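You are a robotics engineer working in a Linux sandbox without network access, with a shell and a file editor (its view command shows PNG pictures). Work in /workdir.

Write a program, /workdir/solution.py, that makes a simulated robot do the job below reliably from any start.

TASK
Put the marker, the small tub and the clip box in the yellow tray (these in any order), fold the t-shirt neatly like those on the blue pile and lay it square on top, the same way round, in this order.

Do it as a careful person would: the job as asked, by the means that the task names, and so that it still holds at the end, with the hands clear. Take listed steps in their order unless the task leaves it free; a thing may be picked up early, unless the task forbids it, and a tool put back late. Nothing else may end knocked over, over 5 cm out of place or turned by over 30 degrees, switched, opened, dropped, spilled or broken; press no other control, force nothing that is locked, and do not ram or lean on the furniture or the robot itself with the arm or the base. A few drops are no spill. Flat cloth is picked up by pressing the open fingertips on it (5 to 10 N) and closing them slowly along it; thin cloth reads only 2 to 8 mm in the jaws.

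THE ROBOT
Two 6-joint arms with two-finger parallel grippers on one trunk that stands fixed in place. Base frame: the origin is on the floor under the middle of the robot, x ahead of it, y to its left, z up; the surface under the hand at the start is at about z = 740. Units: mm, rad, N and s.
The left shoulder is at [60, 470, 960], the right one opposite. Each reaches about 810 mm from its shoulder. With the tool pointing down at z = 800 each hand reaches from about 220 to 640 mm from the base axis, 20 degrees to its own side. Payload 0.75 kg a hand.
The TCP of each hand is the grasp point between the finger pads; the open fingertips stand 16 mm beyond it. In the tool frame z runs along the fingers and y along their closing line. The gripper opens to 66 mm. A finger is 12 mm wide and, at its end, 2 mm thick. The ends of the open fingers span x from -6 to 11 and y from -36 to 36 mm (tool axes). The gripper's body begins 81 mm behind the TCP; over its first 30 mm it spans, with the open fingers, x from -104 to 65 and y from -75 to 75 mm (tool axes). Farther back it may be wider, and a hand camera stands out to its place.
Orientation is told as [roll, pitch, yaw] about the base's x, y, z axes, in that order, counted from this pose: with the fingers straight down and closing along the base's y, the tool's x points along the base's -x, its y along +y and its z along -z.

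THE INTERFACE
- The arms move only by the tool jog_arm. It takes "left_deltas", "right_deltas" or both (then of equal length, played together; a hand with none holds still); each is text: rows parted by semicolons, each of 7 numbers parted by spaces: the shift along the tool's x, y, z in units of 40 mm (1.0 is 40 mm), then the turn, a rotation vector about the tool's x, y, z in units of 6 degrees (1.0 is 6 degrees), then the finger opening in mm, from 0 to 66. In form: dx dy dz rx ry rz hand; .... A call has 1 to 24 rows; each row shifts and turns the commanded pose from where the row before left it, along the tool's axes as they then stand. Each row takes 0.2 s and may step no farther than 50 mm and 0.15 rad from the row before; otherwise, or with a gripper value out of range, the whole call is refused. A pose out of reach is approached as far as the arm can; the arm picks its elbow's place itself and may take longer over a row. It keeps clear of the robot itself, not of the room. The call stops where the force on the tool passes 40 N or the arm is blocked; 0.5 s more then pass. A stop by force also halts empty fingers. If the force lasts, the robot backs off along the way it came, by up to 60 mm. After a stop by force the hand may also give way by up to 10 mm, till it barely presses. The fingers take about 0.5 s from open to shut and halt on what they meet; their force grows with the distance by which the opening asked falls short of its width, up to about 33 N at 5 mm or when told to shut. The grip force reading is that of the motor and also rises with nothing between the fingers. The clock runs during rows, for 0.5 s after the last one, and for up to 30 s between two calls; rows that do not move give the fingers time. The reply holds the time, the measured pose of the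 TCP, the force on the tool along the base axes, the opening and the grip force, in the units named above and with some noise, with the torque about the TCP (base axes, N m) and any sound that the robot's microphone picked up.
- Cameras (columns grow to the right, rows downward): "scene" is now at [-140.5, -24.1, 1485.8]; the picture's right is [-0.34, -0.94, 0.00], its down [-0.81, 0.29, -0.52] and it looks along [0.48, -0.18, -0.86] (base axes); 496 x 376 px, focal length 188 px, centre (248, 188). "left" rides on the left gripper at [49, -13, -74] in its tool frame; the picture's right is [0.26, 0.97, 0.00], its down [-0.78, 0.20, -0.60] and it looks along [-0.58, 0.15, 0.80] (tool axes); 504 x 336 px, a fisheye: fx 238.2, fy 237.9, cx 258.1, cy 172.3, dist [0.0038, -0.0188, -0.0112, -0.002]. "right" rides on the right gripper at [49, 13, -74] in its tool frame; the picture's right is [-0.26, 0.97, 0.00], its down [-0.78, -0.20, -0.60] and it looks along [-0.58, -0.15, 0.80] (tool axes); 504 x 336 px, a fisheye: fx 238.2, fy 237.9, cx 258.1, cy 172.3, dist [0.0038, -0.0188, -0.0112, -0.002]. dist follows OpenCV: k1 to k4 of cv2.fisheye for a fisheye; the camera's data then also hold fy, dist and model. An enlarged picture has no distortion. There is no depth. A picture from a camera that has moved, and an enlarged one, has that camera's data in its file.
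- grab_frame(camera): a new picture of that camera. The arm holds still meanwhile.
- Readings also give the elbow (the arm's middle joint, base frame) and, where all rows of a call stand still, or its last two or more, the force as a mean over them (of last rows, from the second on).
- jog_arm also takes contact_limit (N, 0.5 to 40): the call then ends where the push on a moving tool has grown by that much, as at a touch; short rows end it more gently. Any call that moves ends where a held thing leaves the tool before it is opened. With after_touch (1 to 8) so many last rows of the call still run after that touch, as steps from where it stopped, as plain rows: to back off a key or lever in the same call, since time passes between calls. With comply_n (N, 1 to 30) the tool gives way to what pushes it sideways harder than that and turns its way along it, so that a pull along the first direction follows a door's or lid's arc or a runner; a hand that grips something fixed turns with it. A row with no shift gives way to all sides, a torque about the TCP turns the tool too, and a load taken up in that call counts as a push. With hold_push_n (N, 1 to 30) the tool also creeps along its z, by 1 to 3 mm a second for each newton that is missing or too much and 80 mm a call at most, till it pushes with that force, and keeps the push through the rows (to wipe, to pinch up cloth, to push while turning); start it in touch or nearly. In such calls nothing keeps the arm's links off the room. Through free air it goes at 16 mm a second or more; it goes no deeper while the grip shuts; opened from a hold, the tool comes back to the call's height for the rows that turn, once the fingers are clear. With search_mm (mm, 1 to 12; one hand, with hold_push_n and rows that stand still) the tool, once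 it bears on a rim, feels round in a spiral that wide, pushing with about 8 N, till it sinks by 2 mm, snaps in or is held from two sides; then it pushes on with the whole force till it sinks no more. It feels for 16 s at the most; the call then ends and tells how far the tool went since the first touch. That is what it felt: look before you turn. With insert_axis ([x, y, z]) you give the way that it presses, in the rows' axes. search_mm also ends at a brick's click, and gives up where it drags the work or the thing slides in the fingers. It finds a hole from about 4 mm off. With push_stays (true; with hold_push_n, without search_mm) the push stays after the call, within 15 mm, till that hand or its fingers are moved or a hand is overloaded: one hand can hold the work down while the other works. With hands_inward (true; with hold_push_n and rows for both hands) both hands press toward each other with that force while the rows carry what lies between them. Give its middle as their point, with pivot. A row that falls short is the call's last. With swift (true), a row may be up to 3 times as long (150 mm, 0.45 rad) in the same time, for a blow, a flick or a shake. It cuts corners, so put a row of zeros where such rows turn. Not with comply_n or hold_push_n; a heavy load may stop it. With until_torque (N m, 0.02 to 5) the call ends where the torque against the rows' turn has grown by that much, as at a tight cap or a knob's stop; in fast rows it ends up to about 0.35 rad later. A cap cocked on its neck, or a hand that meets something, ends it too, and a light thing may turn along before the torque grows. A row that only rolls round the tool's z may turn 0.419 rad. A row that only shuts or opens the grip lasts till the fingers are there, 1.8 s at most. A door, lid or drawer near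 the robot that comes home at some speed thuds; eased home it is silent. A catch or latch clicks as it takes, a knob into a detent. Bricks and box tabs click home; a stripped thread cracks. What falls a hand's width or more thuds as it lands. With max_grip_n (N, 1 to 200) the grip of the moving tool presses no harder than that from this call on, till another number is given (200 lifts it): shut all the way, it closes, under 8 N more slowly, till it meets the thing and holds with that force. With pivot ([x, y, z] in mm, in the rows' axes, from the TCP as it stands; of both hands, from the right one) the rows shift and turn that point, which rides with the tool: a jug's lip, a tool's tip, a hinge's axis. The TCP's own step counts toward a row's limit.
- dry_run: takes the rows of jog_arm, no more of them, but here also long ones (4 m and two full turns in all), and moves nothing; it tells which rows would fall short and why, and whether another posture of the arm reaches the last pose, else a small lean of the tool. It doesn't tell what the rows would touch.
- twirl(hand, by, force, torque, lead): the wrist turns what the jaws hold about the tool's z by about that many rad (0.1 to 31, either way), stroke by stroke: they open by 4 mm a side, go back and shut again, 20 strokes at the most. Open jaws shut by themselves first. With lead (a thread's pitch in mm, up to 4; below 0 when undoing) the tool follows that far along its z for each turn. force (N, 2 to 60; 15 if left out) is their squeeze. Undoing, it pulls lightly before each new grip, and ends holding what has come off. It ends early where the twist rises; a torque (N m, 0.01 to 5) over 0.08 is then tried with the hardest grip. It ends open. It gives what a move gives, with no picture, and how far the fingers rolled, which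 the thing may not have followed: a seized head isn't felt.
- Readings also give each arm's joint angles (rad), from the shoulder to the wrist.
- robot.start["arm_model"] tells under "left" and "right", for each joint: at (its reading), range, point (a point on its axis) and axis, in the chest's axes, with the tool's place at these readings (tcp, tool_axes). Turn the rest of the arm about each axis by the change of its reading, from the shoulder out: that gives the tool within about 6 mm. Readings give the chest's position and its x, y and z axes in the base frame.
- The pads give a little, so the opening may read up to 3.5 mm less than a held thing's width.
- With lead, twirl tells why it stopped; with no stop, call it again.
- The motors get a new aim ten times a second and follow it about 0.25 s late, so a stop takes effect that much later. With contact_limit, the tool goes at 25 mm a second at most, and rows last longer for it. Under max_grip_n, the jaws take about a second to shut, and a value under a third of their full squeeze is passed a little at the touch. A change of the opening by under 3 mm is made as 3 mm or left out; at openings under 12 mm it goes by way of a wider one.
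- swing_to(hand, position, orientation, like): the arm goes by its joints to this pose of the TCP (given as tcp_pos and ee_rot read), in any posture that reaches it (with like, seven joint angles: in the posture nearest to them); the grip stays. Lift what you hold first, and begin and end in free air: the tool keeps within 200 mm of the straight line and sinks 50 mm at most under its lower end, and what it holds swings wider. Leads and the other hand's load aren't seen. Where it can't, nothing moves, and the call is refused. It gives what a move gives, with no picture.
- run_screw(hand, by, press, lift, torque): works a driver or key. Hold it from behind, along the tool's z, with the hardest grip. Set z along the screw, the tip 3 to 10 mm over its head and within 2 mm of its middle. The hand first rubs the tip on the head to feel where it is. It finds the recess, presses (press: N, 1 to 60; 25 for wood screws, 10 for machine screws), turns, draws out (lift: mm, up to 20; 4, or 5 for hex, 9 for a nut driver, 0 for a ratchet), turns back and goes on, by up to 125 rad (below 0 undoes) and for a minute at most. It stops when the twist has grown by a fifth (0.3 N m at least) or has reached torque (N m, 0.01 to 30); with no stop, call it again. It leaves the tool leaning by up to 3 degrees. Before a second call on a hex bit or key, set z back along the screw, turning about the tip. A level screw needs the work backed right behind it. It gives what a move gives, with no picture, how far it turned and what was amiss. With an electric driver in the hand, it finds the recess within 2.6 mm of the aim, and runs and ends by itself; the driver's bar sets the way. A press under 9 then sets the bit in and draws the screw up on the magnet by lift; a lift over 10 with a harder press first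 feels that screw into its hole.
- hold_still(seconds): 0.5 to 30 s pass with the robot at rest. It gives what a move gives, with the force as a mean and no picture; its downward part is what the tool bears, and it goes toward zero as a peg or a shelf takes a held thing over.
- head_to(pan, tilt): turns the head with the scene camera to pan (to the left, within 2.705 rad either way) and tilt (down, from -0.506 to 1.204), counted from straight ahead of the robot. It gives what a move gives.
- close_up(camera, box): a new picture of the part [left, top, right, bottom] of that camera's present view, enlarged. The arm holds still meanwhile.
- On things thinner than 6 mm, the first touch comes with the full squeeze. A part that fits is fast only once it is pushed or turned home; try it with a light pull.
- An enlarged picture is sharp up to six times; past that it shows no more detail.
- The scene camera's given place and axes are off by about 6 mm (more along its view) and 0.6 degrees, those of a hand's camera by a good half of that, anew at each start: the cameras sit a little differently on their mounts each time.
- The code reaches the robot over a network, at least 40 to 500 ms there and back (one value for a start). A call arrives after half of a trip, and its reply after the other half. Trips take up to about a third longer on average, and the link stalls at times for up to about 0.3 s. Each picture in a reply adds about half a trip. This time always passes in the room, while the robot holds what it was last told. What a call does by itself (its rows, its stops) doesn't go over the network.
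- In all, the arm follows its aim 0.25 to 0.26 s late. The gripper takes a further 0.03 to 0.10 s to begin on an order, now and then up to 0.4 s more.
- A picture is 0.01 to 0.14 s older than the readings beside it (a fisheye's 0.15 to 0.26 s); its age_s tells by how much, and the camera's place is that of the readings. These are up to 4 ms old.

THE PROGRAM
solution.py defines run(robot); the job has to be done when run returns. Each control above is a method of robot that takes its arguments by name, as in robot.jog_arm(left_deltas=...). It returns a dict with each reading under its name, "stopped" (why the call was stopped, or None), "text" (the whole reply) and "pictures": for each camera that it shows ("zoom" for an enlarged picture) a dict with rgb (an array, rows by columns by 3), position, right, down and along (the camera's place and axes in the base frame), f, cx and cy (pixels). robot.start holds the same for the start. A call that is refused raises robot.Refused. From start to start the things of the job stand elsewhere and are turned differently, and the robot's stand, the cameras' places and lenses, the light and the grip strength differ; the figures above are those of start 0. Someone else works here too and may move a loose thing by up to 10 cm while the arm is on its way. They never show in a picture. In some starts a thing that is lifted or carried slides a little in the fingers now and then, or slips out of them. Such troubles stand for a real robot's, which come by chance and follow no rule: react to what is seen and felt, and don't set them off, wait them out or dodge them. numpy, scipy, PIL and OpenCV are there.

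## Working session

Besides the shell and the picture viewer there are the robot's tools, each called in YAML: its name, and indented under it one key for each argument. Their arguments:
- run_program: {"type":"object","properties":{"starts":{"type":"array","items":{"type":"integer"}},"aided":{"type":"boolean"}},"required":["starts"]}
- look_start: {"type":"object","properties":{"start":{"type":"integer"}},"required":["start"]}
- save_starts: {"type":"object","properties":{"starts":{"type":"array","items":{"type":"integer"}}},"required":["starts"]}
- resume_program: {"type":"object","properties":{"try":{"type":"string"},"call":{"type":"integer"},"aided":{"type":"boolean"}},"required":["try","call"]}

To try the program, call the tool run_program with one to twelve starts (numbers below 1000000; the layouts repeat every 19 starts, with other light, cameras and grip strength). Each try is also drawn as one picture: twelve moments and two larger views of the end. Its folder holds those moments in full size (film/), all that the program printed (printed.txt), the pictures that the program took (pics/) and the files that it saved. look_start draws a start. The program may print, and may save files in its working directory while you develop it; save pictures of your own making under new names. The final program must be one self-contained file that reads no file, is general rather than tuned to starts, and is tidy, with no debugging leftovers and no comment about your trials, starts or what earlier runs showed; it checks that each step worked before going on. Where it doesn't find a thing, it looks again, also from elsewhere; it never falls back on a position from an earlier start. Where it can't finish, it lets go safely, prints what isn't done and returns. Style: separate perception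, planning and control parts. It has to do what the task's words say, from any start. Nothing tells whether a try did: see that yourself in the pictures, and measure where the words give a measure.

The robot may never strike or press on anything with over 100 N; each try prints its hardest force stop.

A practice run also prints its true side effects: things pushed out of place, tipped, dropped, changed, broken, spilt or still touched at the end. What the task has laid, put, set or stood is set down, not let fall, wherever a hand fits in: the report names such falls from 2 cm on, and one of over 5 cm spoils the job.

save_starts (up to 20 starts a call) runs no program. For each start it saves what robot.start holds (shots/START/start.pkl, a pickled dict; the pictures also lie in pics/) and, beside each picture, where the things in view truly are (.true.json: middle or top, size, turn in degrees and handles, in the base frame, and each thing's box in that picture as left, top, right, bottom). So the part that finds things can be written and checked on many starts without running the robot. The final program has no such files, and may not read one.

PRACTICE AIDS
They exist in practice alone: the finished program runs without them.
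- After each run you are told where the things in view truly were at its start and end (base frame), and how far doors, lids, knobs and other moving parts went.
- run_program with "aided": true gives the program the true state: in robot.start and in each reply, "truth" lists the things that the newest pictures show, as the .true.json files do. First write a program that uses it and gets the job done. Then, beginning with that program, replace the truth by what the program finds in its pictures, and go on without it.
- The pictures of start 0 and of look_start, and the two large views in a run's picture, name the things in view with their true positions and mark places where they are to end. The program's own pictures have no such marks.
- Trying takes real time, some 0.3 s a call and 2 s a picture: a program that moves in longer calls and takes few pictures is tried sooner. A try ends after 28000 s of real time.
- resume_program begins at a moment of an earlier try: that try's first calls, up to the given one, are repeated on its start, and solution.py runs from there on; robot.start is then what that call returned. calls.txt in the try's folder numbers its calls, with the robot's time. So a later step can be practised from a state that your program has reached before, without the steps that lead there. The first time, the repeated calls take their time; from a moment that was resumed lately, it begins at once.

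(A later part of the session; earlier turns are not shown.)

View /workdir/tmp/a.png

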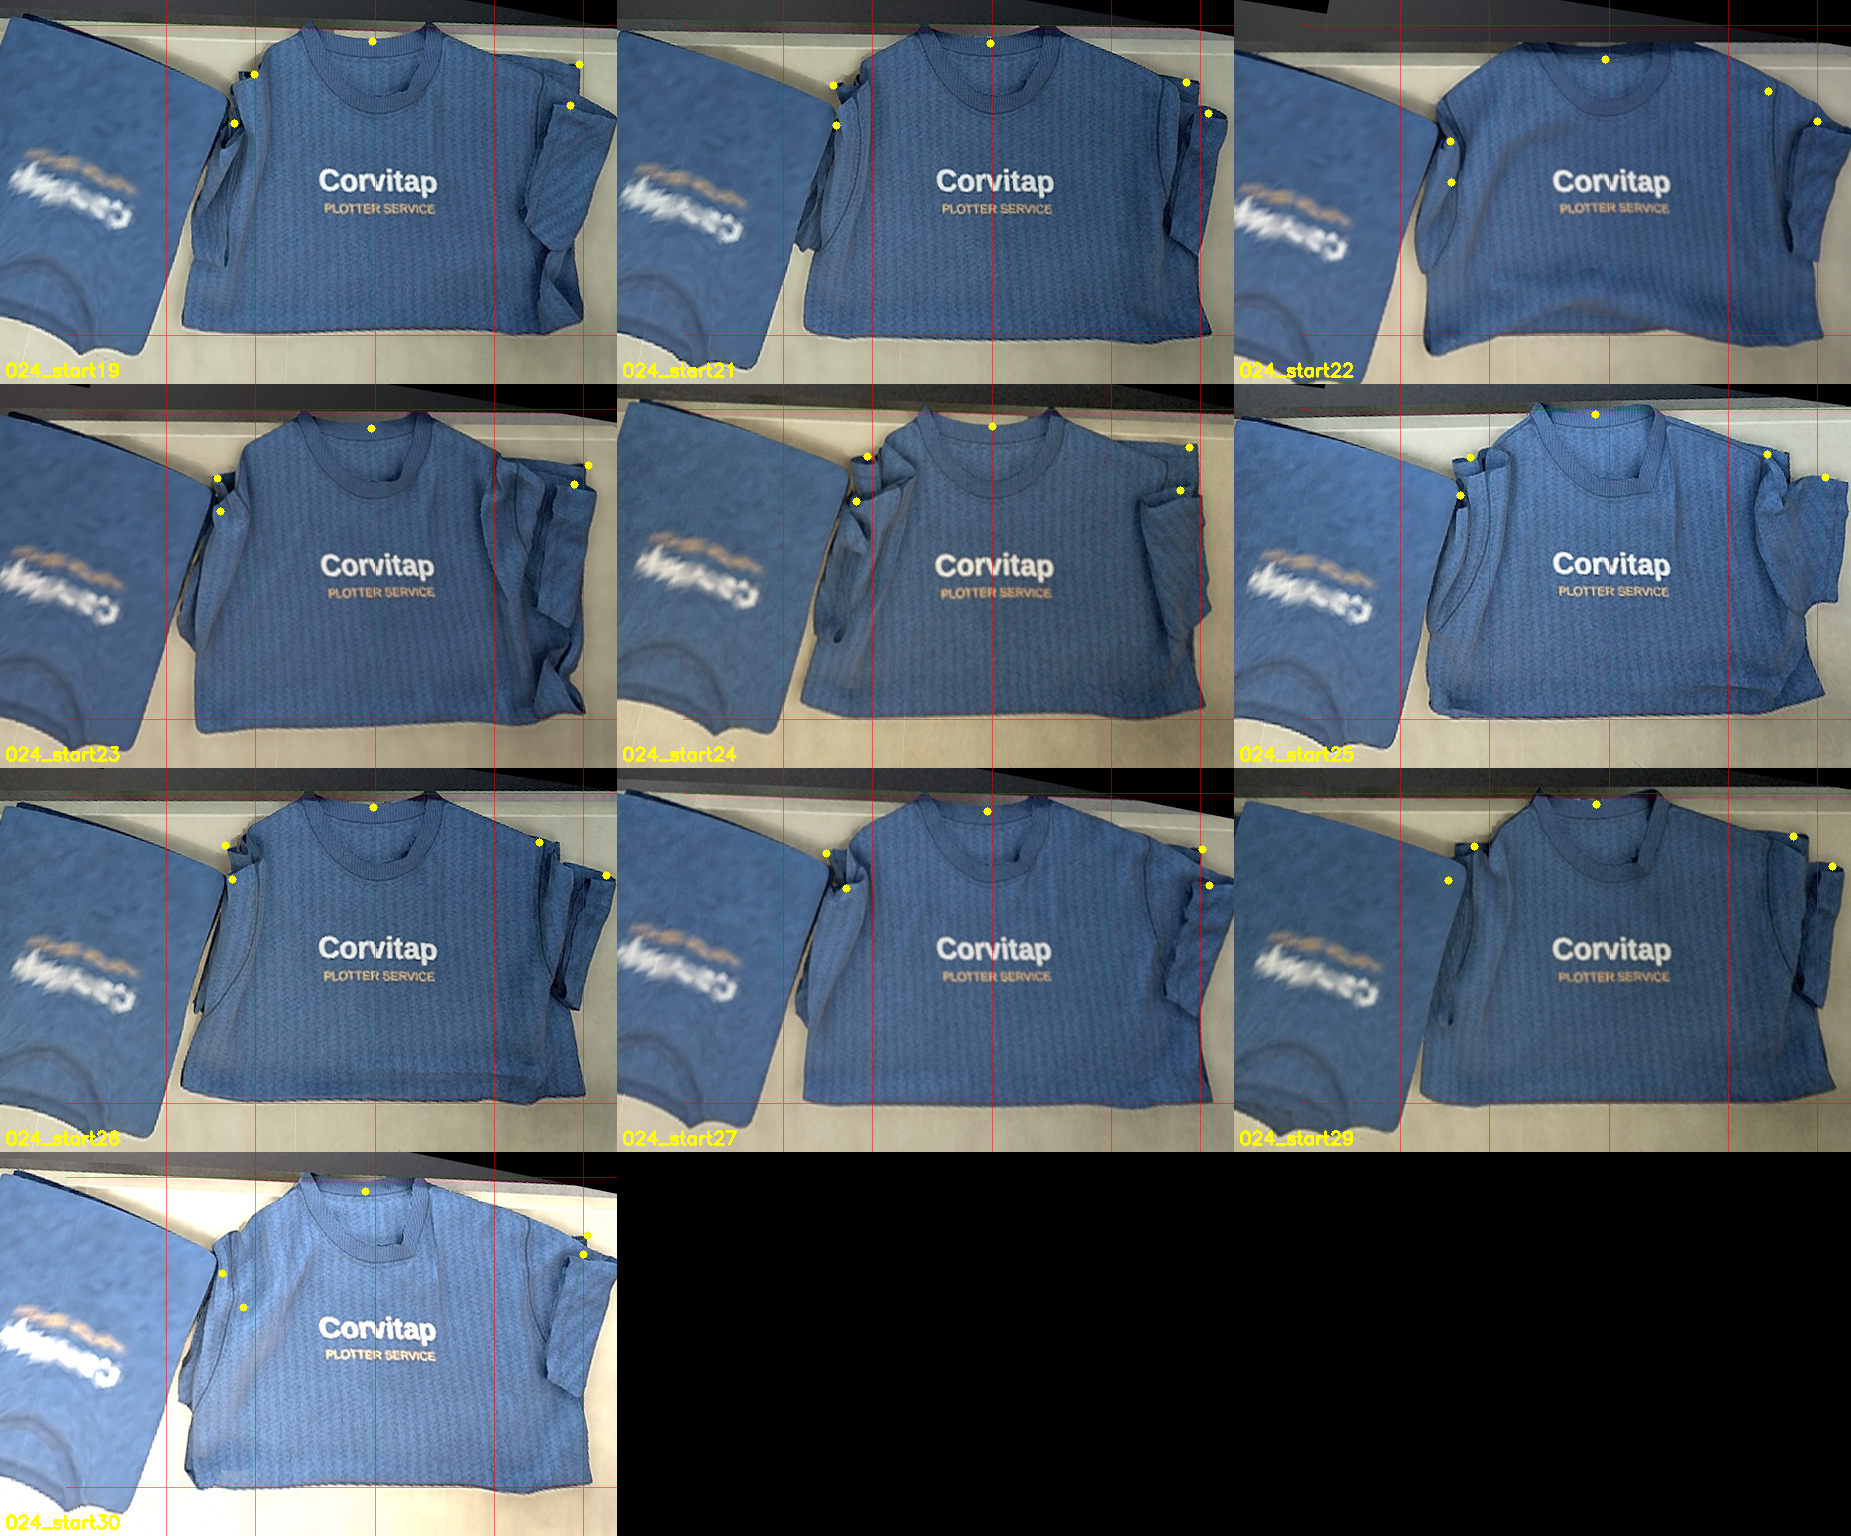

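```bash
cd /workdir && ls && wc -l p/*.py && cat p/a_base.py p/b_see.py
```

```text
big.py
cal0.py
cal1.py
cal2.py
cal3.py
cal4.py
cal5.py
cal6.py
fake.py
meas.py
mk.sh
mkres.py
mock.py
ms.py
multi.py
old
p
pics
pics.py
pz.py
runs
sag.py
shots
solution.py
src
start0
tcl.py
tmp
viz.py
  139 p/a_base.py
   59 p/b1_things.py
   94 p/b2_cloth.py
  212 p/b_see.py
   73 p/c1_things.py
  134 p/c2_shirt.py
  108 p/c_plan.py
  255 p/d_ctl.py
  380 p/e_steps.py
   88 p/x_dbg.py
   33 p/x_probe.py
   21 p/x_var.py
 1596 total
"""Puts three small things in a tray, folds a t-shirt and lays it on the pile.

Units are mm and degrees, in the base frame.  A hand's place is that of its fingertips.
"""
from contextlib import suppress
from dataclasses import dataclass, replace

import cv2
import numpy as np
from scipy import ndimage
from scipy.optimize import least_squares
from scipy.spatial.transform import Rotation
from scipy.stats import theilslopes

LEFT, RIGHT = HANDS = ('left', 'right')
SIDE = {LEFT: 1, RIGHT: -1}
TABLE = 740.0
TABLE_FRONT, TABLE_BACK, TABLE_LEFT, TABLE_RIGHT = 240.0, 930.0, 545.0, -1000.0

UPPER_ARM, FOREARM, WRIST_TO_TCP, TCP_TO_TIP = 305.9, 300.0, 200.0, 16.0
UPPER_ARM_BEND = 0.1974
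SHOULDER = {hand: np.array([60.0, 470.0 * SIDE[hand], 960.0]) for hand in HANDS}
TOOL_DOWN = np.diag([-1.0, 1.0, -1.0])
OPEN = 66.0


class Failure(Exception):
    """A step did not work."""


class Mishap(Failure):
    """The shirt did not behave; beginning anew with it may help."""


# ---------------------------------------------------------------- geometry

def vec(*values):
    return np.array(values, float)


def at(xy, height=0.0):
    """The point that lies height above the table at xy."""
    return vec(xy[0], xy[1], TABLE + height)


def norm(v):
    return np.linalg.norm(v, axis=-1)


def unit(v):
    return v / (norm(v) + 1e-9)


def limited(v, most):
    return v * min(1.0, most / (norm(v) + 1e-9))


def heading(v):
    return np.degrees(np.arctan2(v[1], v[0]))


def toward(angle):
    return vec(np.cos(np.radians(angle)), np.sin(np.radians(angle)))


def wrap(angle, period=360.0):
    return (angle + period / 2) % period - period / 2


def spin(rotvec):
    """The matrix of a rotation vector given in degrees."""
    return Rotation.from_rotvec(np.radians(rotvec)).as_matrix()


def spin_of(matrix):
    return np.degrees(Rotation.from_matrix(matrix).as_rotvec())


def main_axis(points):
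    """The middle of the points, the heading along which they spread most, and their length that way."""
    middle = points.mean(0)
    way = np.linalg.eigh(np.cov(points.T))[1][:, 1]
    return middle, heading(way), np.ptp(points @ way)


class Frame:
    """Places on a flat thing: v runs against its heading (down a shirt, from the collar), u across it to the left."""

    def __init__(self, origin, angle):
        self.origin, self.angle = np.asarray(origin, float), angle
        self.axes = np.array([toward(angle + 90), -toward(angle)])

    def place(self, uv):
        return self.origin + np.asarray(uv, float) @ self.axes

    def local(self, xy):
        return (np.asarray(xy, float)[..., :2] - self.origin) @ self.axes.T

    def moved(self, uv, turn=0.0):
        return Frame(self.place(uv), self.angle + turn)

    def near(self, other, distance, turn, period=360.0):
        return norm(self.origin - other.origin) < distance and abs(wrap(self.angle - other.angle, period)) < turn


def azimuth(hand, point):
    return heading(np.asarray(point)[:2] - SHOULDER[hand][:2])


def arm_angles(hand, wrist):
    """Distance of the wrist from the shoulder, the shoulder's angle and the forearm's direction."""
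    offset = wrist - SHOULDER[hand]
    radius, distance = norm(offset[..., :2]), norm(offset)
    span = np.clip(distance, 20.0, UPPER_ARM + FOREARM - 0.1)
    slope = np.arctan2(radius, offset[..., 2])
    at_shoulder = np.arccos((UPPER_ARM ** 2 + span ** 2 - FOREARM ** 2) / (2 * UPPER_ARM * span))
    at_wrist = np.arccos((FOREARM ** 2 + span ** 2 - UPPER_ARM ** 2) / (2 * FOREARM * span))
    level = np.sin(slope + at_wrist) / np.maximum(radius, 1.0)
    forearm = np.stack([offset[..., 0] * level, offset[..., 1] * level, np.cos(slope + at_wrist)], -1)
    return distance, slope - at_shoulder - UPPER_ARM_BEND, forearm


def joint_axes(hand, tcp, axes):
    """Direction and a point of each of the six joint axes, from the shoulder out."""
    wrist = tcp - WRIST_TO_TCP * axes[:, 2]
    forearm = arm_angles(hand, wrist)[2]
    across = vec(*toward(azimuth(hand, wrist) + 90), 0)
    return [(vec(0, 0, 1), SHOULDER[hand]), (across, SHOULDER[hand]), (across, wrist - FOREARM * forearm),
            (forearm, wrist), (unit(np.cross(forearm, axes[:, 2])), wrist), (axes[:, 2], wrist)]


def arm_error(joints, error):
    """The motion (matrix, shift) from the read to the true tool, for six joint offsets and a shift."""
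    matrix, shift = np.eye(3), error[6:9].copy()
    for turn, (_, point) in zip(spin([axis * offset for (axis, _), offset in zip(joints, error)]), joints):
        shift += matrix @ (point - turn @ point)
        matrix = matrix @ turn
    return matrix, shift


# ---------------------------------------------------------------- perception: cameras

class Camera:
    """A picture with the place and lens of the camera that took it."""

    def __init__(self, picture):
        self.rgb = np.ascontiguousarray(picture['rgb'])
        self.position = np.array(picture['position'], float)
        self.axes = np.array([picture[key] for key in ('right', 'down', 'along')], float).T
        self.focal = vec(picture['f'], picture.get('fy', picture['f']))
        self.centre = vec(picture['cx'], picture['cy'])
        self.fisheye = picture['dist'] if picture.get('model') == 'fisheye' else None

    def placed(self, position, axes):
        other = object.__new__(Camera)
        other.__dict__.update(self.__dict__, position=position, axes=axes)
        return other

    def remounted(self, error):
        """The camera turned and shifted along its own axes."""
        return self.placed(self.position + self.axes @ error[3:6], self.axes @ spin(error[:3]))

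    def carried(self, matrix, shift):
        return self.placed(matrix @ self.position + shift, matrix @ self.axes)

    def local(self, points):
        return (points - self.position) @ self.axes

    def project(self, points):
        local = self.local(points)
        flat, depth = local[..., :2], local[..., 2]
        if self.fisheye is None:
            scale, seen = 1 / np.maximum(depth, 1.0), depth > 1
        else:
            radius = norm(flat) + 1e-9
            angle = np.arctan2(radius, depth)
            scale, seen = angle * np.polyval([*self.fisheye[::-1], 1], angle ** 2) / radius, angle < 1.0
        return np.where(seen[..., None], self.centre + self.focal * flat * scale[..., None], -99.0)

    def hit(self, rays, z=TABLE):
        """Where rays, given in the camera's axes, meet the level z."""
        rays = rays @ self.axes.T
        return (self.position + rays * ((z - self.position[2]) / rays[..., 2:]))[..., :2]


class Map:
    """A grid over a part of the table, for views from above: rows run along -x, columns along -y."""

    def __init__(self, x_range, y_range, step):
        self.corner, self.step = vec(x_range[1], y_range[1]), step
        self.xy = np.stack(np.meshgrid(np.arange(x_range[1], x_range[0], -step),
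                                       np.arange(y_range[1], y_range[0], -step), indexing='ij'), -1)

    def sample(self, camera, image, z=TABLE):
        """The image laid onto the level z, and where it covers the grid."""
        pixel = camera.project(np.dstack([self.xy, np.full(self.xy.shape[:2], z)])).astype(np.float32) - 0.5
        covered = np.all((pixel > 1) & (pixel < vec(*image.shape[1::-1]) - 2), -1)
        return cv2.remap(image, pixel, None, cv2.INTER_LINEAR), covered

    def view(self, cameras, z=TABLE):
        out = np.zeros(self.xy.shape[:2] + (3,), np.uint8)
        for camera in cameras:
            image, covered = self.sample(camera, camera.rgb, z)
            out[covered] = image[covered]
        return out

    def place(self, cells):
        """xy of cells given as OpenCV points (column, row)."""
        return self.corner - self.step * np.asarray(cells, float)[..., ::-1]

    def cell(self, xy):
        return ((self.corner - np.asarray(xy)[..., :2]) / self.step)[..., ::-1]

    def read(self, image, xy):
        return ndimage.map_coordinates(image, np.moveaxis(self.cell(xy), -1, 0)[::-1], float, order=1, mode='nearest')


def channels(rgb):
    return np.moveaxis(rgb.astype(np.float32), -1, 0)


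def is_table(rgb):
    r, g, b = channels(cv2.GaussianBlur(rgb, (0, 0), 1))
    return (g > 70) & (b < 1.02 * g) & (b > 0.5 * g) & (r < 1.3 * g) & (r > 0.75 * g)


def is_blue(rgb):
    r, g, b = channels(rgb)
    return ((b - r) > 0.12 * (b + r + 20)) & (b > 1.08 * g)


def is_dark(rgb):
    return (rgb.max(-1) < 60) & (np.ptp(rgb, axis=-1) < 18)


def blobs(mask, least=1):
    """The connected parts of a mask that have at least so many cells, the largest first."""
    _, labels, stats, _ = cv2.connectedComponentsWithStats(mask.astype(np.uint8))
    areas = stats[1:, cv2.CC_STAT_AREA]
    return [labels == k + 1 for k in np.argsort(-areas) if areas[k] >= least]


def outline(grid, blob):
    contours = cv2.findContours(blob.astype(np.uint8), cv2.RETR_EXTERNAL, cv2.CHAIN_APPROX_NONE)[0]
    return grid.place(max(contours, key=len)[:, 0])


# ---------------------------------------------------------------- perception: calibration

class Calibration:
    """Finds the offsets of the joints and the camera mounts from the grain of the table top,
    which the hands' cameras and the scene camera see alike."""

    PATCH = 22
    SCENE_SPREAD = [0.4] * 3 + [4.5] * 3
    ARM_SPREAD = [1, 1, 1, 3, 3, 3] + [10, 10, 3] + [0.25] * 3 + [2.5] * 3

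    def __init__(self):
        self.scene = np.zeros(6)
        self.arm = {hand: np.zeros(9) for hand in HANDS}
        self.mount = {hand: np.zeros(6) for hand in HANDS}
        self.grid = Map((TABLE_FRONT + 10, 900), (-985, 510), 1.5)

    def tool_error(self, hand, tcp, axes):
        return arm_error(joint_axes(hand, tcp, axes), self.arm[hand])

    def grain(self, camera):
        brightness = np.log(camera.rgb[..., :2].mean(-1, dtype=np.float32) + 10)
        bare = cv2.erode(is_table(camera.rgb).astype(np.float32), np.ones((7, 7)))
        both, covered = self.grid.sample(camera, np.dstack([brightness, bare]))
        weight = (covered & (both[..., 1] > 0.9)).astype(np.float32)
        if camera.fisheye is not None:
            weight *= norm(self.grid.xy - camera.position[:2]) < 2 * (camera.position[2] - TABLE)
        fine, coarse = (cv2.GaussianBlur(both[..., 0] * weight, (0, 0), sigma)
                        / (cv2.GaussianBlur(weight, (0, 0), sigma) + 1e-4) for sigma in (1.3, 6))
        return np.clip(fine - coarse, -0.03, 0.03) * weight, weight

    def match(self, camera, reference, search):
        """Rays of the camera to patches of the table, and the patches' places in the reference."""
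        grain, weight = self.grain(camera)
        half, margin = self.PATCH, self.PATCH + search
        usable = cv2.blur(weight * reference[1], (2 * half, 2 * half)) > 0.8
        rays, places = [], []
        for row in range(margin, grain.shape[0] - margin, half):
            for col in range(margin, grain.shape[1] - margin, half):
                if not usable[row, col]:
                    continue
                score = cv2.matchTemplate(reference[0][row - margin:row + margin, col - margin:col + margin],
                                          grain[row - half:row + half, col - half:col + half], cv2.TM_CCOEFF_NORMED)
                _, best, _, (u, v) = cv2.minMaxLoc(score)
                if best > 0.35 and 0 < u < 2 * search and 0 < v < 2 * search:
                    fine = [(a - c) / (2 * (a - 2 * b + c) - 1e-9) for a, b, c in (score[v, u - 1:u + 2], score[v - 1:v + 2, u])]
                    rays.append(camera.local(at(self.grid.xy[row, col])))
                    places.append(self.grid.place(vec(col + u, row + v) - search + fine))
        return np.array(rays), np.array(places)

    def refine(self, camera, reference, error):
        """Matches from coarse to fine; gives the camera's error and the rays and places that agree with it."""
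        for search, tolerances in ((24, (10, 3, 1.5)), (8, (1.5,)), (4, (1.5,))):
            rays, places = self.match(camera.remounted(error), reference, search)
            if len(rays) < 10:
                return error, [], []
            for tolerance in tolerances:
                error = least_squares(lambda e: np.r_[(camera.remounted(e).hit(rays) - places).ravel(), e[:3] / 5, e[3:] / 15],
                                      error, loss='cauchy', f_scale=tolerance).x
        agree = norm(camera.remounted(error).hit(rays) - places) < 2.5
        agree &= agree.mean() >= 0.7
        return error, rays[agree], places[agree]

    def register(self, camera, reference, likely):
        """The best match from the likely error of the camera or, if that is poor, from others round it."""
        best = likely, [], []
        for guess in [likely] + [vec(*(6 * toward(angle)), 0, 0, 0, 0) for angle in range(0, 360, 60)]:
            best = max(best, self.refine(camera, reference, guess), key=lambda found: len(found[1]))
            if len(best[1]) >= 45:
                break
        return best

    def solve(self, scene_views, shots):
        """shots: (hand, read TCP, read tool axes, camera).  Tells whether there was enough to go by."""
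        reference = np.zeros((2,) + self.grid.xy.shape[:2], np.float32)
        for view in scene_views:
            seen = np.array(self.grain(view))
            reference = np.where(seen[1] > 0, seen, reference)
        scene, pairs, likely = scene_views[0], [], {hand: np.zeros(6) for hand in HANDS}
        for hand, tcp, axes, camera in shots:
            error, rays, places = self.register(camera, reference, likely[hand])
            if len(rays) >= 30:
                likely[hand] = error
                pairs.append((hand, joint_axes(hand, tcp, axes), camera, rays, scene.local(np.c_[places, np.full(len(places), TABLE)])))
        if any(sum(pair[0] == hand for pair in pairs) < 3 for hand in HANDS):
            return False
        spread = vec(*self.SCENE_SPREAD, *self.ARM_SPREAD, *self.ARM_SPREAD)
        usual = {hand: vec(450, 300 * SIDE[hand], 800) for hand in HANDS}

        def misfit(values):
            self.scene = values[:6]
            self.arm = {LEFT: values[6:15], RIGHT: values[21:30]}
            self.mount = {LEFT: values[15:21], RIGHT: values[30:36]}
            true_scene, out = scene.remounted(self.scene), [values / spread]
            for hand, joints, camera, rays, scene_rays in pairs:
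                true = camera.remounted(self.mount[hand]).carried(*arm_error(joints, self.arm[hand]))
                out.append((true.hit(rays) - true_scene.hit(scene_rays)).ravel() / 2.5)
            for hand, tcp in usual.items():
                matrix, shift = self.tool_error(hand, tcp, TOOL_DOWN)
                out.append((matrix @ tcp + shift - tcp) * vec(0.3, 0.3, 1.5))
            return np.concatenate(out)

        misfit(least_squares(misfit, np.zeros(len(spread)), loss='soft_l1', x_scale=spread, ftol=1e-4).x)
        return True
```

```bash
cd /workdir && cat p/b2_cloth.py p/c_plan.py p/c2_shirt.py
```

```text
# ---------------------------------------------------------------- perception: cloth

def edge_points(*lines):
    """Points along lines of (u, v) corners that run round the cloth with u growing at the collar,
    and the directions into the cloth."""
    points, inward = [], []
    for line in lines:
        for a, b in zip(np.array(line, float), np.array(line[1:], float)):
            count = max(int(norm(b - a) / 6), 1)
            points += list(a + np.outer(np.arange(count) + 0.5, b - a) / count)
            inward += [unit(vec(a[1] - b[1], b[0] - a[0]))] * count
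    return np.array(points), np.array(inward)


SHIRT_LENGTH = 681.0
SHOULDER_LINE = [(0, 23), (45, 17), (77, 0), (86, 17), (170, 48)]
NECK = edge_points([(-u, v) for u, v in SHOULDER_LINE[::-1]], SHOULDER_LINE)
PRINT_LENGTH, PRINT_PLACE, PRINT_SLANT = 143.0, vec(-3.5, 189), 1.6
PILE_HALF, PILE_LENGTH, PILE_HEIGHT = 143.0, 372.0, 39.0
TABLE_MAP = Map((170, TABLE_BACK), (TABLE_RIGHT, TABLE_LEFT + 25), 1.25)


def read_print(grid, ink, red, blue):
    """The shirt's frame if the ink is its chest print: a white word with a line of orange letters below it."""
    warmth = red / blue
    white = np.median(warmth[ink & (blue >= np.percentile(blue[ink], 75))])
    word = grid.xy[ink & (red > 0.6 * np.percentile(red[ink], 90)) & (warmth < 1.12 * white)]
    if len(word) * grid.step ** 2 < 800:
        return None
    middle, along, length = main_axis(word)
    letters = Frame(middle, along + 90).local(grid.xy[ink & (warmth >= np.percentile(warmth[ink], 88))])
    angle = wrap(along + 90 + PRINT_SLANT + 180 * (np.median(letters[:, 1]) < 0))
    return Frame(middle, angle).moved(-PRINT_PLACE) if abs(length - PRINT_LENGTH) < 45 else None


def find_prints(grid, rgb):
    """The frames, with their origin between the collar's tips, of all shirts whose chest print is in view."""
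    red, _, blue = channels(rgb) + 5
    frames = []
    for cloth in blobs(is_blue(rgb), 20000 / grid.step ** 2):
        ink = (ndimage.binary_erosion(ndimage.binary_fill_holes(cloth), iterations=6)
               & (red / blue > np.median((red / blue)[cloth]) + 0.2) & (red > 1.5 * np.median(red[cloth])))
        patches = blobs(cv2.dilate(ink.astype(np.uint8), np.ones((int(24 / grid.step),) * 2)), 5000 / grid.step ** 2)
        frames += [read_print(grid, ink & patch, red, blue) for patch in patches]
    return [frame for frame in frames if frame]


class Cloth:
    """The outline of the largest piece of blue cloth in a view from above."""

    def __init__(self, grid, rgb, ignore=False):
        self.grid = grid
        parts = blobs(is_blue(rgb) & ~np.asarray(ignore), 10000 / grid.step ** 2)
        if not parts:
            raise Failure('the t-shirt is not to be seen')
        self.mask = ndimage.binary_fill_holes(parts[0])
        self.depth = grid.step * (ndimage.distance_transform_edt(self.mask) - ndimage.distance_transform_edt(~self.mask)
                                  - self.mask + 0.5)

    def inside(self, xy):
        """How far inside the outline the points lie."""
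        return self.grid.read(self.depth, np.atleast_2d(xy))

    def fit(self, edge, rough):
        """The frame near the rough one in which the edge lies on the outline, and the share of the edge that does."""
        def frame(values):
            return rough.moved(PRINT_PLACE + values[:2], values[2]).moved(-PRINT_PLACE)

        fit = least_squares(lambda values: np.r_[self.inside(frame(values).place(edge[0])), values * vec(0.7, 0.1, 1.5)],
                            np.zeros(3), loss='cauchy', f_scale=4)
        return frame(fit.x), np.mean(abs(fit.fun[:-3]) < 6)

    def end(self, frame, starts, way):
        """For each start (u, v), how far the cloth goes on from there in the direction way of the frame."""
        steps = np.arange(0.0, 600.0)
        return np.array([steps[np.argmax(self.inside(frame.place(start + np.outer(steps, way))) < 0)] for start in starts])

    def lower_edge(self, shirt):
        """The straight line that gives v along the cloth's lower edge for each u of the shirt's frame."""
        across = np.arange(-140.0, 141.0, 20.0)
        return np.poly1d(theilslopes(200 + self.end(shirt, [(u, 200) for u in across], (0, 1)), across, method='joint')[:2])

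    def outermost_hold(self, direction, opening):
        """The place farthest out in the direction where both open fingertips stand on the cloth, and the hand's yaw."""
        places = self.grid.xy[(self.depth > 9) & (self.depth < 60) & (self.grid.xy[..., 0] > TABLE_FRONT + 35)]
        best = (-np.inf,)
        for yaw in direction + np.arange(-90.0, 90.0, 5.0):
            spread = opening / 2 * toward(yaw + 90)
            margin = np.minimum(self.inside(places + spread), self.inside(places - spread))
            merit = places @ toward(direction) + 2 * np.minimum(margin, 11)
            best = max(best, (merit.max(), *places[np.argmax(merit)], yaw))
        return vec(*best[1:3]), best[3]


# ---------------------------------------------------------------- planning: tool poses

WRIST_REACH = 592.0
UPRIGHT = np.zeros(2)
LEANS = np.arange(-60.0, 130.0, 0.25)


def tool_axes(yaw, tilt):
    """tilt is the direction in which the fingers point away from straight down, as long as the angle."""
    return spin(vec(tilt[1], -tilt[0], 0)) @ spin(vec(0, 0, yaw)) @ TOOL_DOWN


def yaw_and_tilt(axes, near):
    """The reverse of tool_axes, with the yaw that is nearest to the given one."""
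    fingers = axes[:, 2]
    tilt = unit(fingers[:2]) * heading((-fingers[2], norm(fingers[:2])))
    return near - spin_of(tool_axes(near, tilt).T @ axes)[2], tilt


def steepest_tilt(tip):
    """The most that a hand may lean without its body touching the table."""
    return 45 + 0.5 * max(tip[2] - TABLE - 20, 0)


def strain(hand, tip, tilts):
    """For each tilt, by how much the pose is beyond the arm, how straight the wrist is and how stretched the arm."""
    angles = np.radians(norm(tilts)) + 1e-9
    fingers = np.c_[np.radians(tilts) * (np.sin(angles) / angles)[:, None], -np.cos(angles)]
    distance, shoulder, forearm = arm_angles(hand, tip - (WRIST_TO_TCP + TCP_TO_TIP) * fingers)
    outward = toward(azimuth(hand, tip))
    bend = np.subtract(*(np.arctan2(v[:, :2] @ outward, -v[:, 2]) for v in (forearm, fingers)))
    beyond = (np.maximum(distance - WRIST_REACH, 0) + 200 * np.maximum(shoulder - 1.17, 0)
              + 100 * np.maximum(bend - 2.0, 0) + 10 * np.maximum(norm(tilts) - steepest_tilt(tip), 0))
    return beyond, 20 * np.maximum(0.6 - bend, 0), 20 * np.maximum(shoulder - 1.07, 0)


def nearest_tilt(hand, tip, wanted, way):
    """The tilt that the arm allows, changed from the wanted one along way, and by how much even that is beyond it."""
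    tilts = wanted + np.outer(LEANS, way)
    beyond, straight, stretched = strain(hand, tip, tilts)
    best = np.argmin(beyond + straight + stretched * max(1 - norm(wanted) / 15, 0) + 0.1 * abs(LEANS))
    return tilts[best], beyond[best]


def tool_pose(hand, tip, yaw, tilt=UPRIGHT):
    """Tool axes for the fingertips at tip, leaning outward as far as the reach needs it."""
    return tool_axes(yaw, nearest_tilt(hand, tip, tilt, toward(azimuth(hand, tip)))[0])


def level_tilt(hand, tip, yaw, lean=0.0):
    """A tilt about the closing line, which keeps both fingertips level, and by how much it is beyond the arm."""
    way = toward(yaw) * (1 if toward(yaw) @ toward(azimuth(hand, tip)) > 0 else -1)
    return nearest_tilt(hand, tip, lean * way, way)


@dataclass(frozen=True)
class Hold:
    """Where and how a hand pinches cloth."""
    xy: np.ndarray
    yaw: float
    tilt: np.ndarray

    def above(self, height):
        return at(self.xy, height), self.yaw, self.tilt


def level_hold(hand, xy, yaw, lean=0.0):
    """The hold with level fingertips whose yaw and outward lean are nearest to the wanted ones."""
    tip = at(xy + 8 * toward(azimuth(hand, xy)))
    for turn in sorted(range(-60, 61, 5), key=abs):
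        if level_tilt(hand, tip, yaw + turn, lean)[1] < 0.5:
            return Hold(xy, yaw + turn, level_tilt(hand, at(xy), yaw + turn, lean)[0])
    raise Failure('a place on the cloth is out of reach')


def overreach(hand, tip, poses):
    """For each of several tool axes, by how much it is beyond the arm's reach and joints, or too flat for the table."""
    def angle(a, b):
        return np.degrees(np.arccos(np.clip(np.sum(a * b, -1) / (norm(a) * norm(b) + 1e-9), -1, 1)))

    fingers = poses[:, :, 2]
    wrist = tip - (WRIST_TO_TCP + TCP_TO_TIP) * fingers
    distance, shoulder, forearm = arm_angles(hand, wrist)
    hinge, bend = np.cross(forearm, fingers), angle(forearm, fingers)
    excesses = (distance - WRIST_REACH, 200 * (shoulder - 1.15), angle(hinge, np.cross((0, 0, 1), wrist - SHOULDER[hand])) - 95,
                25 - bend, bend - 118, angle(hinge, poses[:, :, 1]) - 160, angle(fingers, vec(0, 0, -1)) - steepest_tilt(tip))
    return np.maximum(excesses, 0).sum(0)


def steady_path(hand, hold, ridge, tips, turns):
    """Way points through the tips for a hand that holds one end of a ridge of cloth, which is turned about the vertical.
    Where the arm needs it the hand rolls about the ridge; it pitches as little as it can, as that kinks the cloth."""
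    roll, pitch = (grid.ravel() for grid in np.meshgrid(np.arange(-100.0, 101, 5), np.arange(-60.0, 61, 5)))
    stands = spin(np.outer(roll, ridge)) @ spin(np.outer(pitch, np.cross(ridge, (0, 0, 1)))) @ tool_axes(hold.yaw, hold.tilt)
    change = 2 * (np.subtract.outer(roll, roll) ** 2 + np.subtract.outer(pitch, pitch) ** 2)
    awkward = 0.1 * roll ** 2 + np.where(pitch > 0, 0.3, 1.0) * pitch ** 2
    total, sources = change[np.argmin(awkward)], []
    for tip, turn in zip(tips, turns):
        ways = total + change
        sources.append(ways.argmin(1))
        total = ways.min(1) + awkward + 300 * overreach(hand, tip, spin(vec(0, 0, turn)) @ stands)
    path, best = [], np.argmin(total)
    for tip, turn, source in zip(tips[::-1], turns[::-1], sources[::-1]):
        path.append((tip, *yaw_and_tilt(spin(vec(0, 0, turn)) @ stands[best], hold.yaw + turn)))
        best = source[best]
    return path[::-1]


# ---------------------------------------------------------------- planning: the shirt and the pile
#
# The shirt is shaken out by a sleeve and a corner of its hem.  Lifted by a line across its middle and drawn over
# the table's edge, it comes to lie with its lower half underneath.  Lifted once more, by a line along one side,
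# it is laid on the pile to and fro, which puts both sides and sleeves underneath.  Both hands are needed for
# that, so the pile is drawn between them and pushed back afterwards.

HEAP_DIRECTIONS = {LEFT: 134.0, RIGHT: 188.0}
SMOOTHING_LINES, SMOOTH = (-160.0, 130.0), 18.0
CROSS_HOLDS = {LEFT: vec(-180, 374), RIGHT: vec(190, 359)}
SIDE_LINES = {LEFT: 138.0, RIGHT: 126.0}
HEM_MARGIN, FOLD_MARGIN = 30.0, 32.0
PILE_BETWEEN = Frame((428, -135), -14)
LIFT = 55.0


def carrying(holds, *legs, stretch=1.0):
    """For each leg, the way points of the hands that hold a ridge of cloth.  A leg is a list of stations:
    the place of the middle between the holds, how far the cloth has been turned, and the height."""
    middle = np.mean([hold.xy for hold in holds.values()], 0)
    stations, ends = [vec(*middle, 0, LIFT)], [0]
    for leg in legs:
        for xy, turn, height in leg:
            way = vec(*xy, turn, height) - stations[-1]
            count = int(np.ceil((norm(way[[0, 1, 3]]) + 2.5 * abs(way[2])) / 60))
            stations += list(stations[-1] + np.outer(np.arange(1, count + 1) / count, way))
        ends.append(len(stations) - 1)
    paths = {}
    for hand, hold in holds.items():
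        offset = vec(*(hold.xy - middle), 0)
        tips = [at((x, y), height) + spin(vec(0, 0, turn)) @ offset * stretch for x, y, turn, height in stations[1:]]
        paths[hand] = steady_path(hand, hold, unit(offset), tips, [station[2] for station in stations[1:]])
    return [{hand: path[first:last] for hand, path in paths.items()} for first, last in zip(ends, ends[1:])]


def plan_shaking_holds(cloth):
    """The two tips of the heap."""
    tips = {hand: cloth.outermost_hold(direction, 56) for hand, direction in HEAP_DIRECTIONS.items()}
    return {hand: level_hold(hand, xy, yaw - 180) for hand, (xy, yaw) in tips.items()}


def plan_shaking(holds):
    """Lifts the shirt clear of the table, lowers it behind the table's front edge and draws it over that."""
    def spread(*stations):
        return {hand: [(at((x, y + SIDE[hand] * 262), height), 0, UPRIGHT) for x, y, height in stations] for hand in HANDS}

    lift = spread((480, -80, 680))
    lift[LEFT].insert(0, (at(holds[LEFT].xy + (10, 45), 210), holds[LEFT].yaw))
    lift[RIGHT].insert(0, (at(holds[RIGHT].xy + (15, 0), 210), 0))
    lower = spread((300, 70, 560), (205, 70, 540), (215, 70, 260), (300, 70, 100))
    draw = {LEFT: [(at((715, 326), 100), 0), (at((728, 326), 35), 0)],
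            RIGHT: [(at((663, -187), 70), 0), (at((687, -187), 20), 0)]}
    return lift, lower, draw


def open_hold(hand, shirt, u, v):
    """A hold on the open shirt, moved across it until it is well clear of the table's front edge."""
    xy = shirt.place((u, v))
    xy = xy + shirt.axes[0] * max(TABLE_FRONT + 32 - xy[0], 0) / shirt.axes[0, 0]
    return level_hold(hand, xy, shirt.angle - 90)


def plan_smoothing(shirt, hem, u):
    """Along the line at u, the left hand keeps the shoulder in place while the right one draws the hem to its full length."""
    shoulder = open_hold(LEFT, shirt, u, 110)
    return [{LEFT: shoulder, RIGHT: open_hold(RIGHT, shirt, u, length - 55)} for length in (hem(u), SHIRT_LENGTH)]


def plan_cross_holds(shirt, hem):
    """Where the open shirt is taken across its middle.  What it lacks of its length lies in wrinkles below the sleeves."""
    return {hand: open_hold(hand, shirt, u, v - 0.9 * (SHIRT_LENGTH - hem(u))) for hand, (u, v) in CROSS_HOLDS.items()}


def plan_cross_fold(holds):
    """Turns the hanging shirt to face the robot, lowers it behind the table's front edge and draws it over that."""
    span = holds[LEFT].xy - holds[RIGHT].xy
    turn, y = 90 - heading(span), 48 + norm(span) / 2
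    return carrying(holds, [(holds[RIGHT].xy + span / 2 + (15, 0), 0, 200), ((440, 100), turn - 55, 440), ((330, y), turn - 5, 450),
                            ((240, y), turn, 440)],
                    [((x, y), turn, height) for x, height in ((215, 400), (215, 270), (300, 140), (510, 80), (568, 28))])


def plan_side_holds(shirt, fold):
    """Where the side of the cross-folded shirt is taken: near the fold, and just within the hidden hem.
    The right hand leans like the left one, to make room for it."""
    level = max(np.clip(2 * fold - SHIRT_LENGTH + HEM_MARGIN, 80, 150), 292 - shirt.place((SIDE_LINES[RIGHT], 0))[0])
    left = level_hold(LEFT, shirt.place((SIDE_LINES[LEFT], fold - FOLD_MARGIN)), shirt.angle - 360)
    lean = np.clip(norm(left.tilt) - 3, 18, 27)
    return {LEFT: left, RIGHT: level_hold(RIGHT, shirt.place((SIDE_LINES[RIGHT], level)), shirt.angle - 172, lean)}


def plan_laying(shirt, fold, holds, pile):
    """Turns the hanging shirt the pile's way round, draws its lower end onto the pile and lays the rest back over that."""
    middle = np.mean([hold.xy for hold in holds.values()], 0)
    level, turn = shirt.local(middle)[1] - fold / 2 - 16, (pile.angle - shirt.angle) % 360

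    def over_pile(*places):
        return [(pile.place((u, level)), turn, PILE_HEIGHT + height) for u, height in places]

    return carrying(holds, [(middle + (0, 30), 10, 250), ((430, 100), 50, 430), ((380, 40), 100, 445), ((400, 20), 140, 470)]
                    + over_pile((110, 470)),
                    over_pile((-50, 330), (-185, 305), (-165, 245), (-135, 180), (-70, 130), (15, 85), (90, 52), (121, 32)),
                    stretch=1.02)


def plan_drawing(pile, goal, grips):
    """Where the hands press on the pile's top, at the grips (u, v), and where they take it."""
    starts, ends = {}, {}
    for hand, grip in grips.items():
        xy = pile.place(grip)
        yaw = azimuth(hand, xy) if len(grips) > 1 else 20
        starts[hand] = Hold(xy, yaw, level_tilt(hand, at(xy, PILE_HEIGHT), yaw)[0])
        ends[hand] = replace(starts[hand], xy=goal.place(grip), yaw=yaw + goal.angle - pile.angle)
    return starts, ends


def plan_push(pile, home, longest):
    """One stroke of two fingertips against the pile's left side: their way points, and where the pile should end.
    The pile moves square to that side, and is steered by where along it they push."""
    gyration, last_stroke, count = 160.0, 180.0, 6
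    way = home.origin - pile.origin
    distance, bearing = norm(way), heading(way) + 90
    if distance > last_stroke + 70:
        length, final = min(distance - last_stroke, longest), np.clip(bearing, home.angle - 12, home.angle + 12)
        goal = bearing - np.average([pile.angle - bearing, final - bearing], weights=[length, distance - length])
    else:
        length, goal = distance, np.clip(2 * bearing - pile.angle, home.angle - 19, home.angle + 19)
    turn = np.clip(goal - pile.angle, -0.2 * length, 0.2 * length)
    poses = [pile]
    for _ in range(count):
        poses.append(poses[-1].moved((0, 0), turn / count / 2).moved((-length / count, 0), turn / count / 2))
    return [pose.moved((PILE_HALF, gyration ** 2 * np.radians(turn) / length)) for pose in poses], poses[-1]
```

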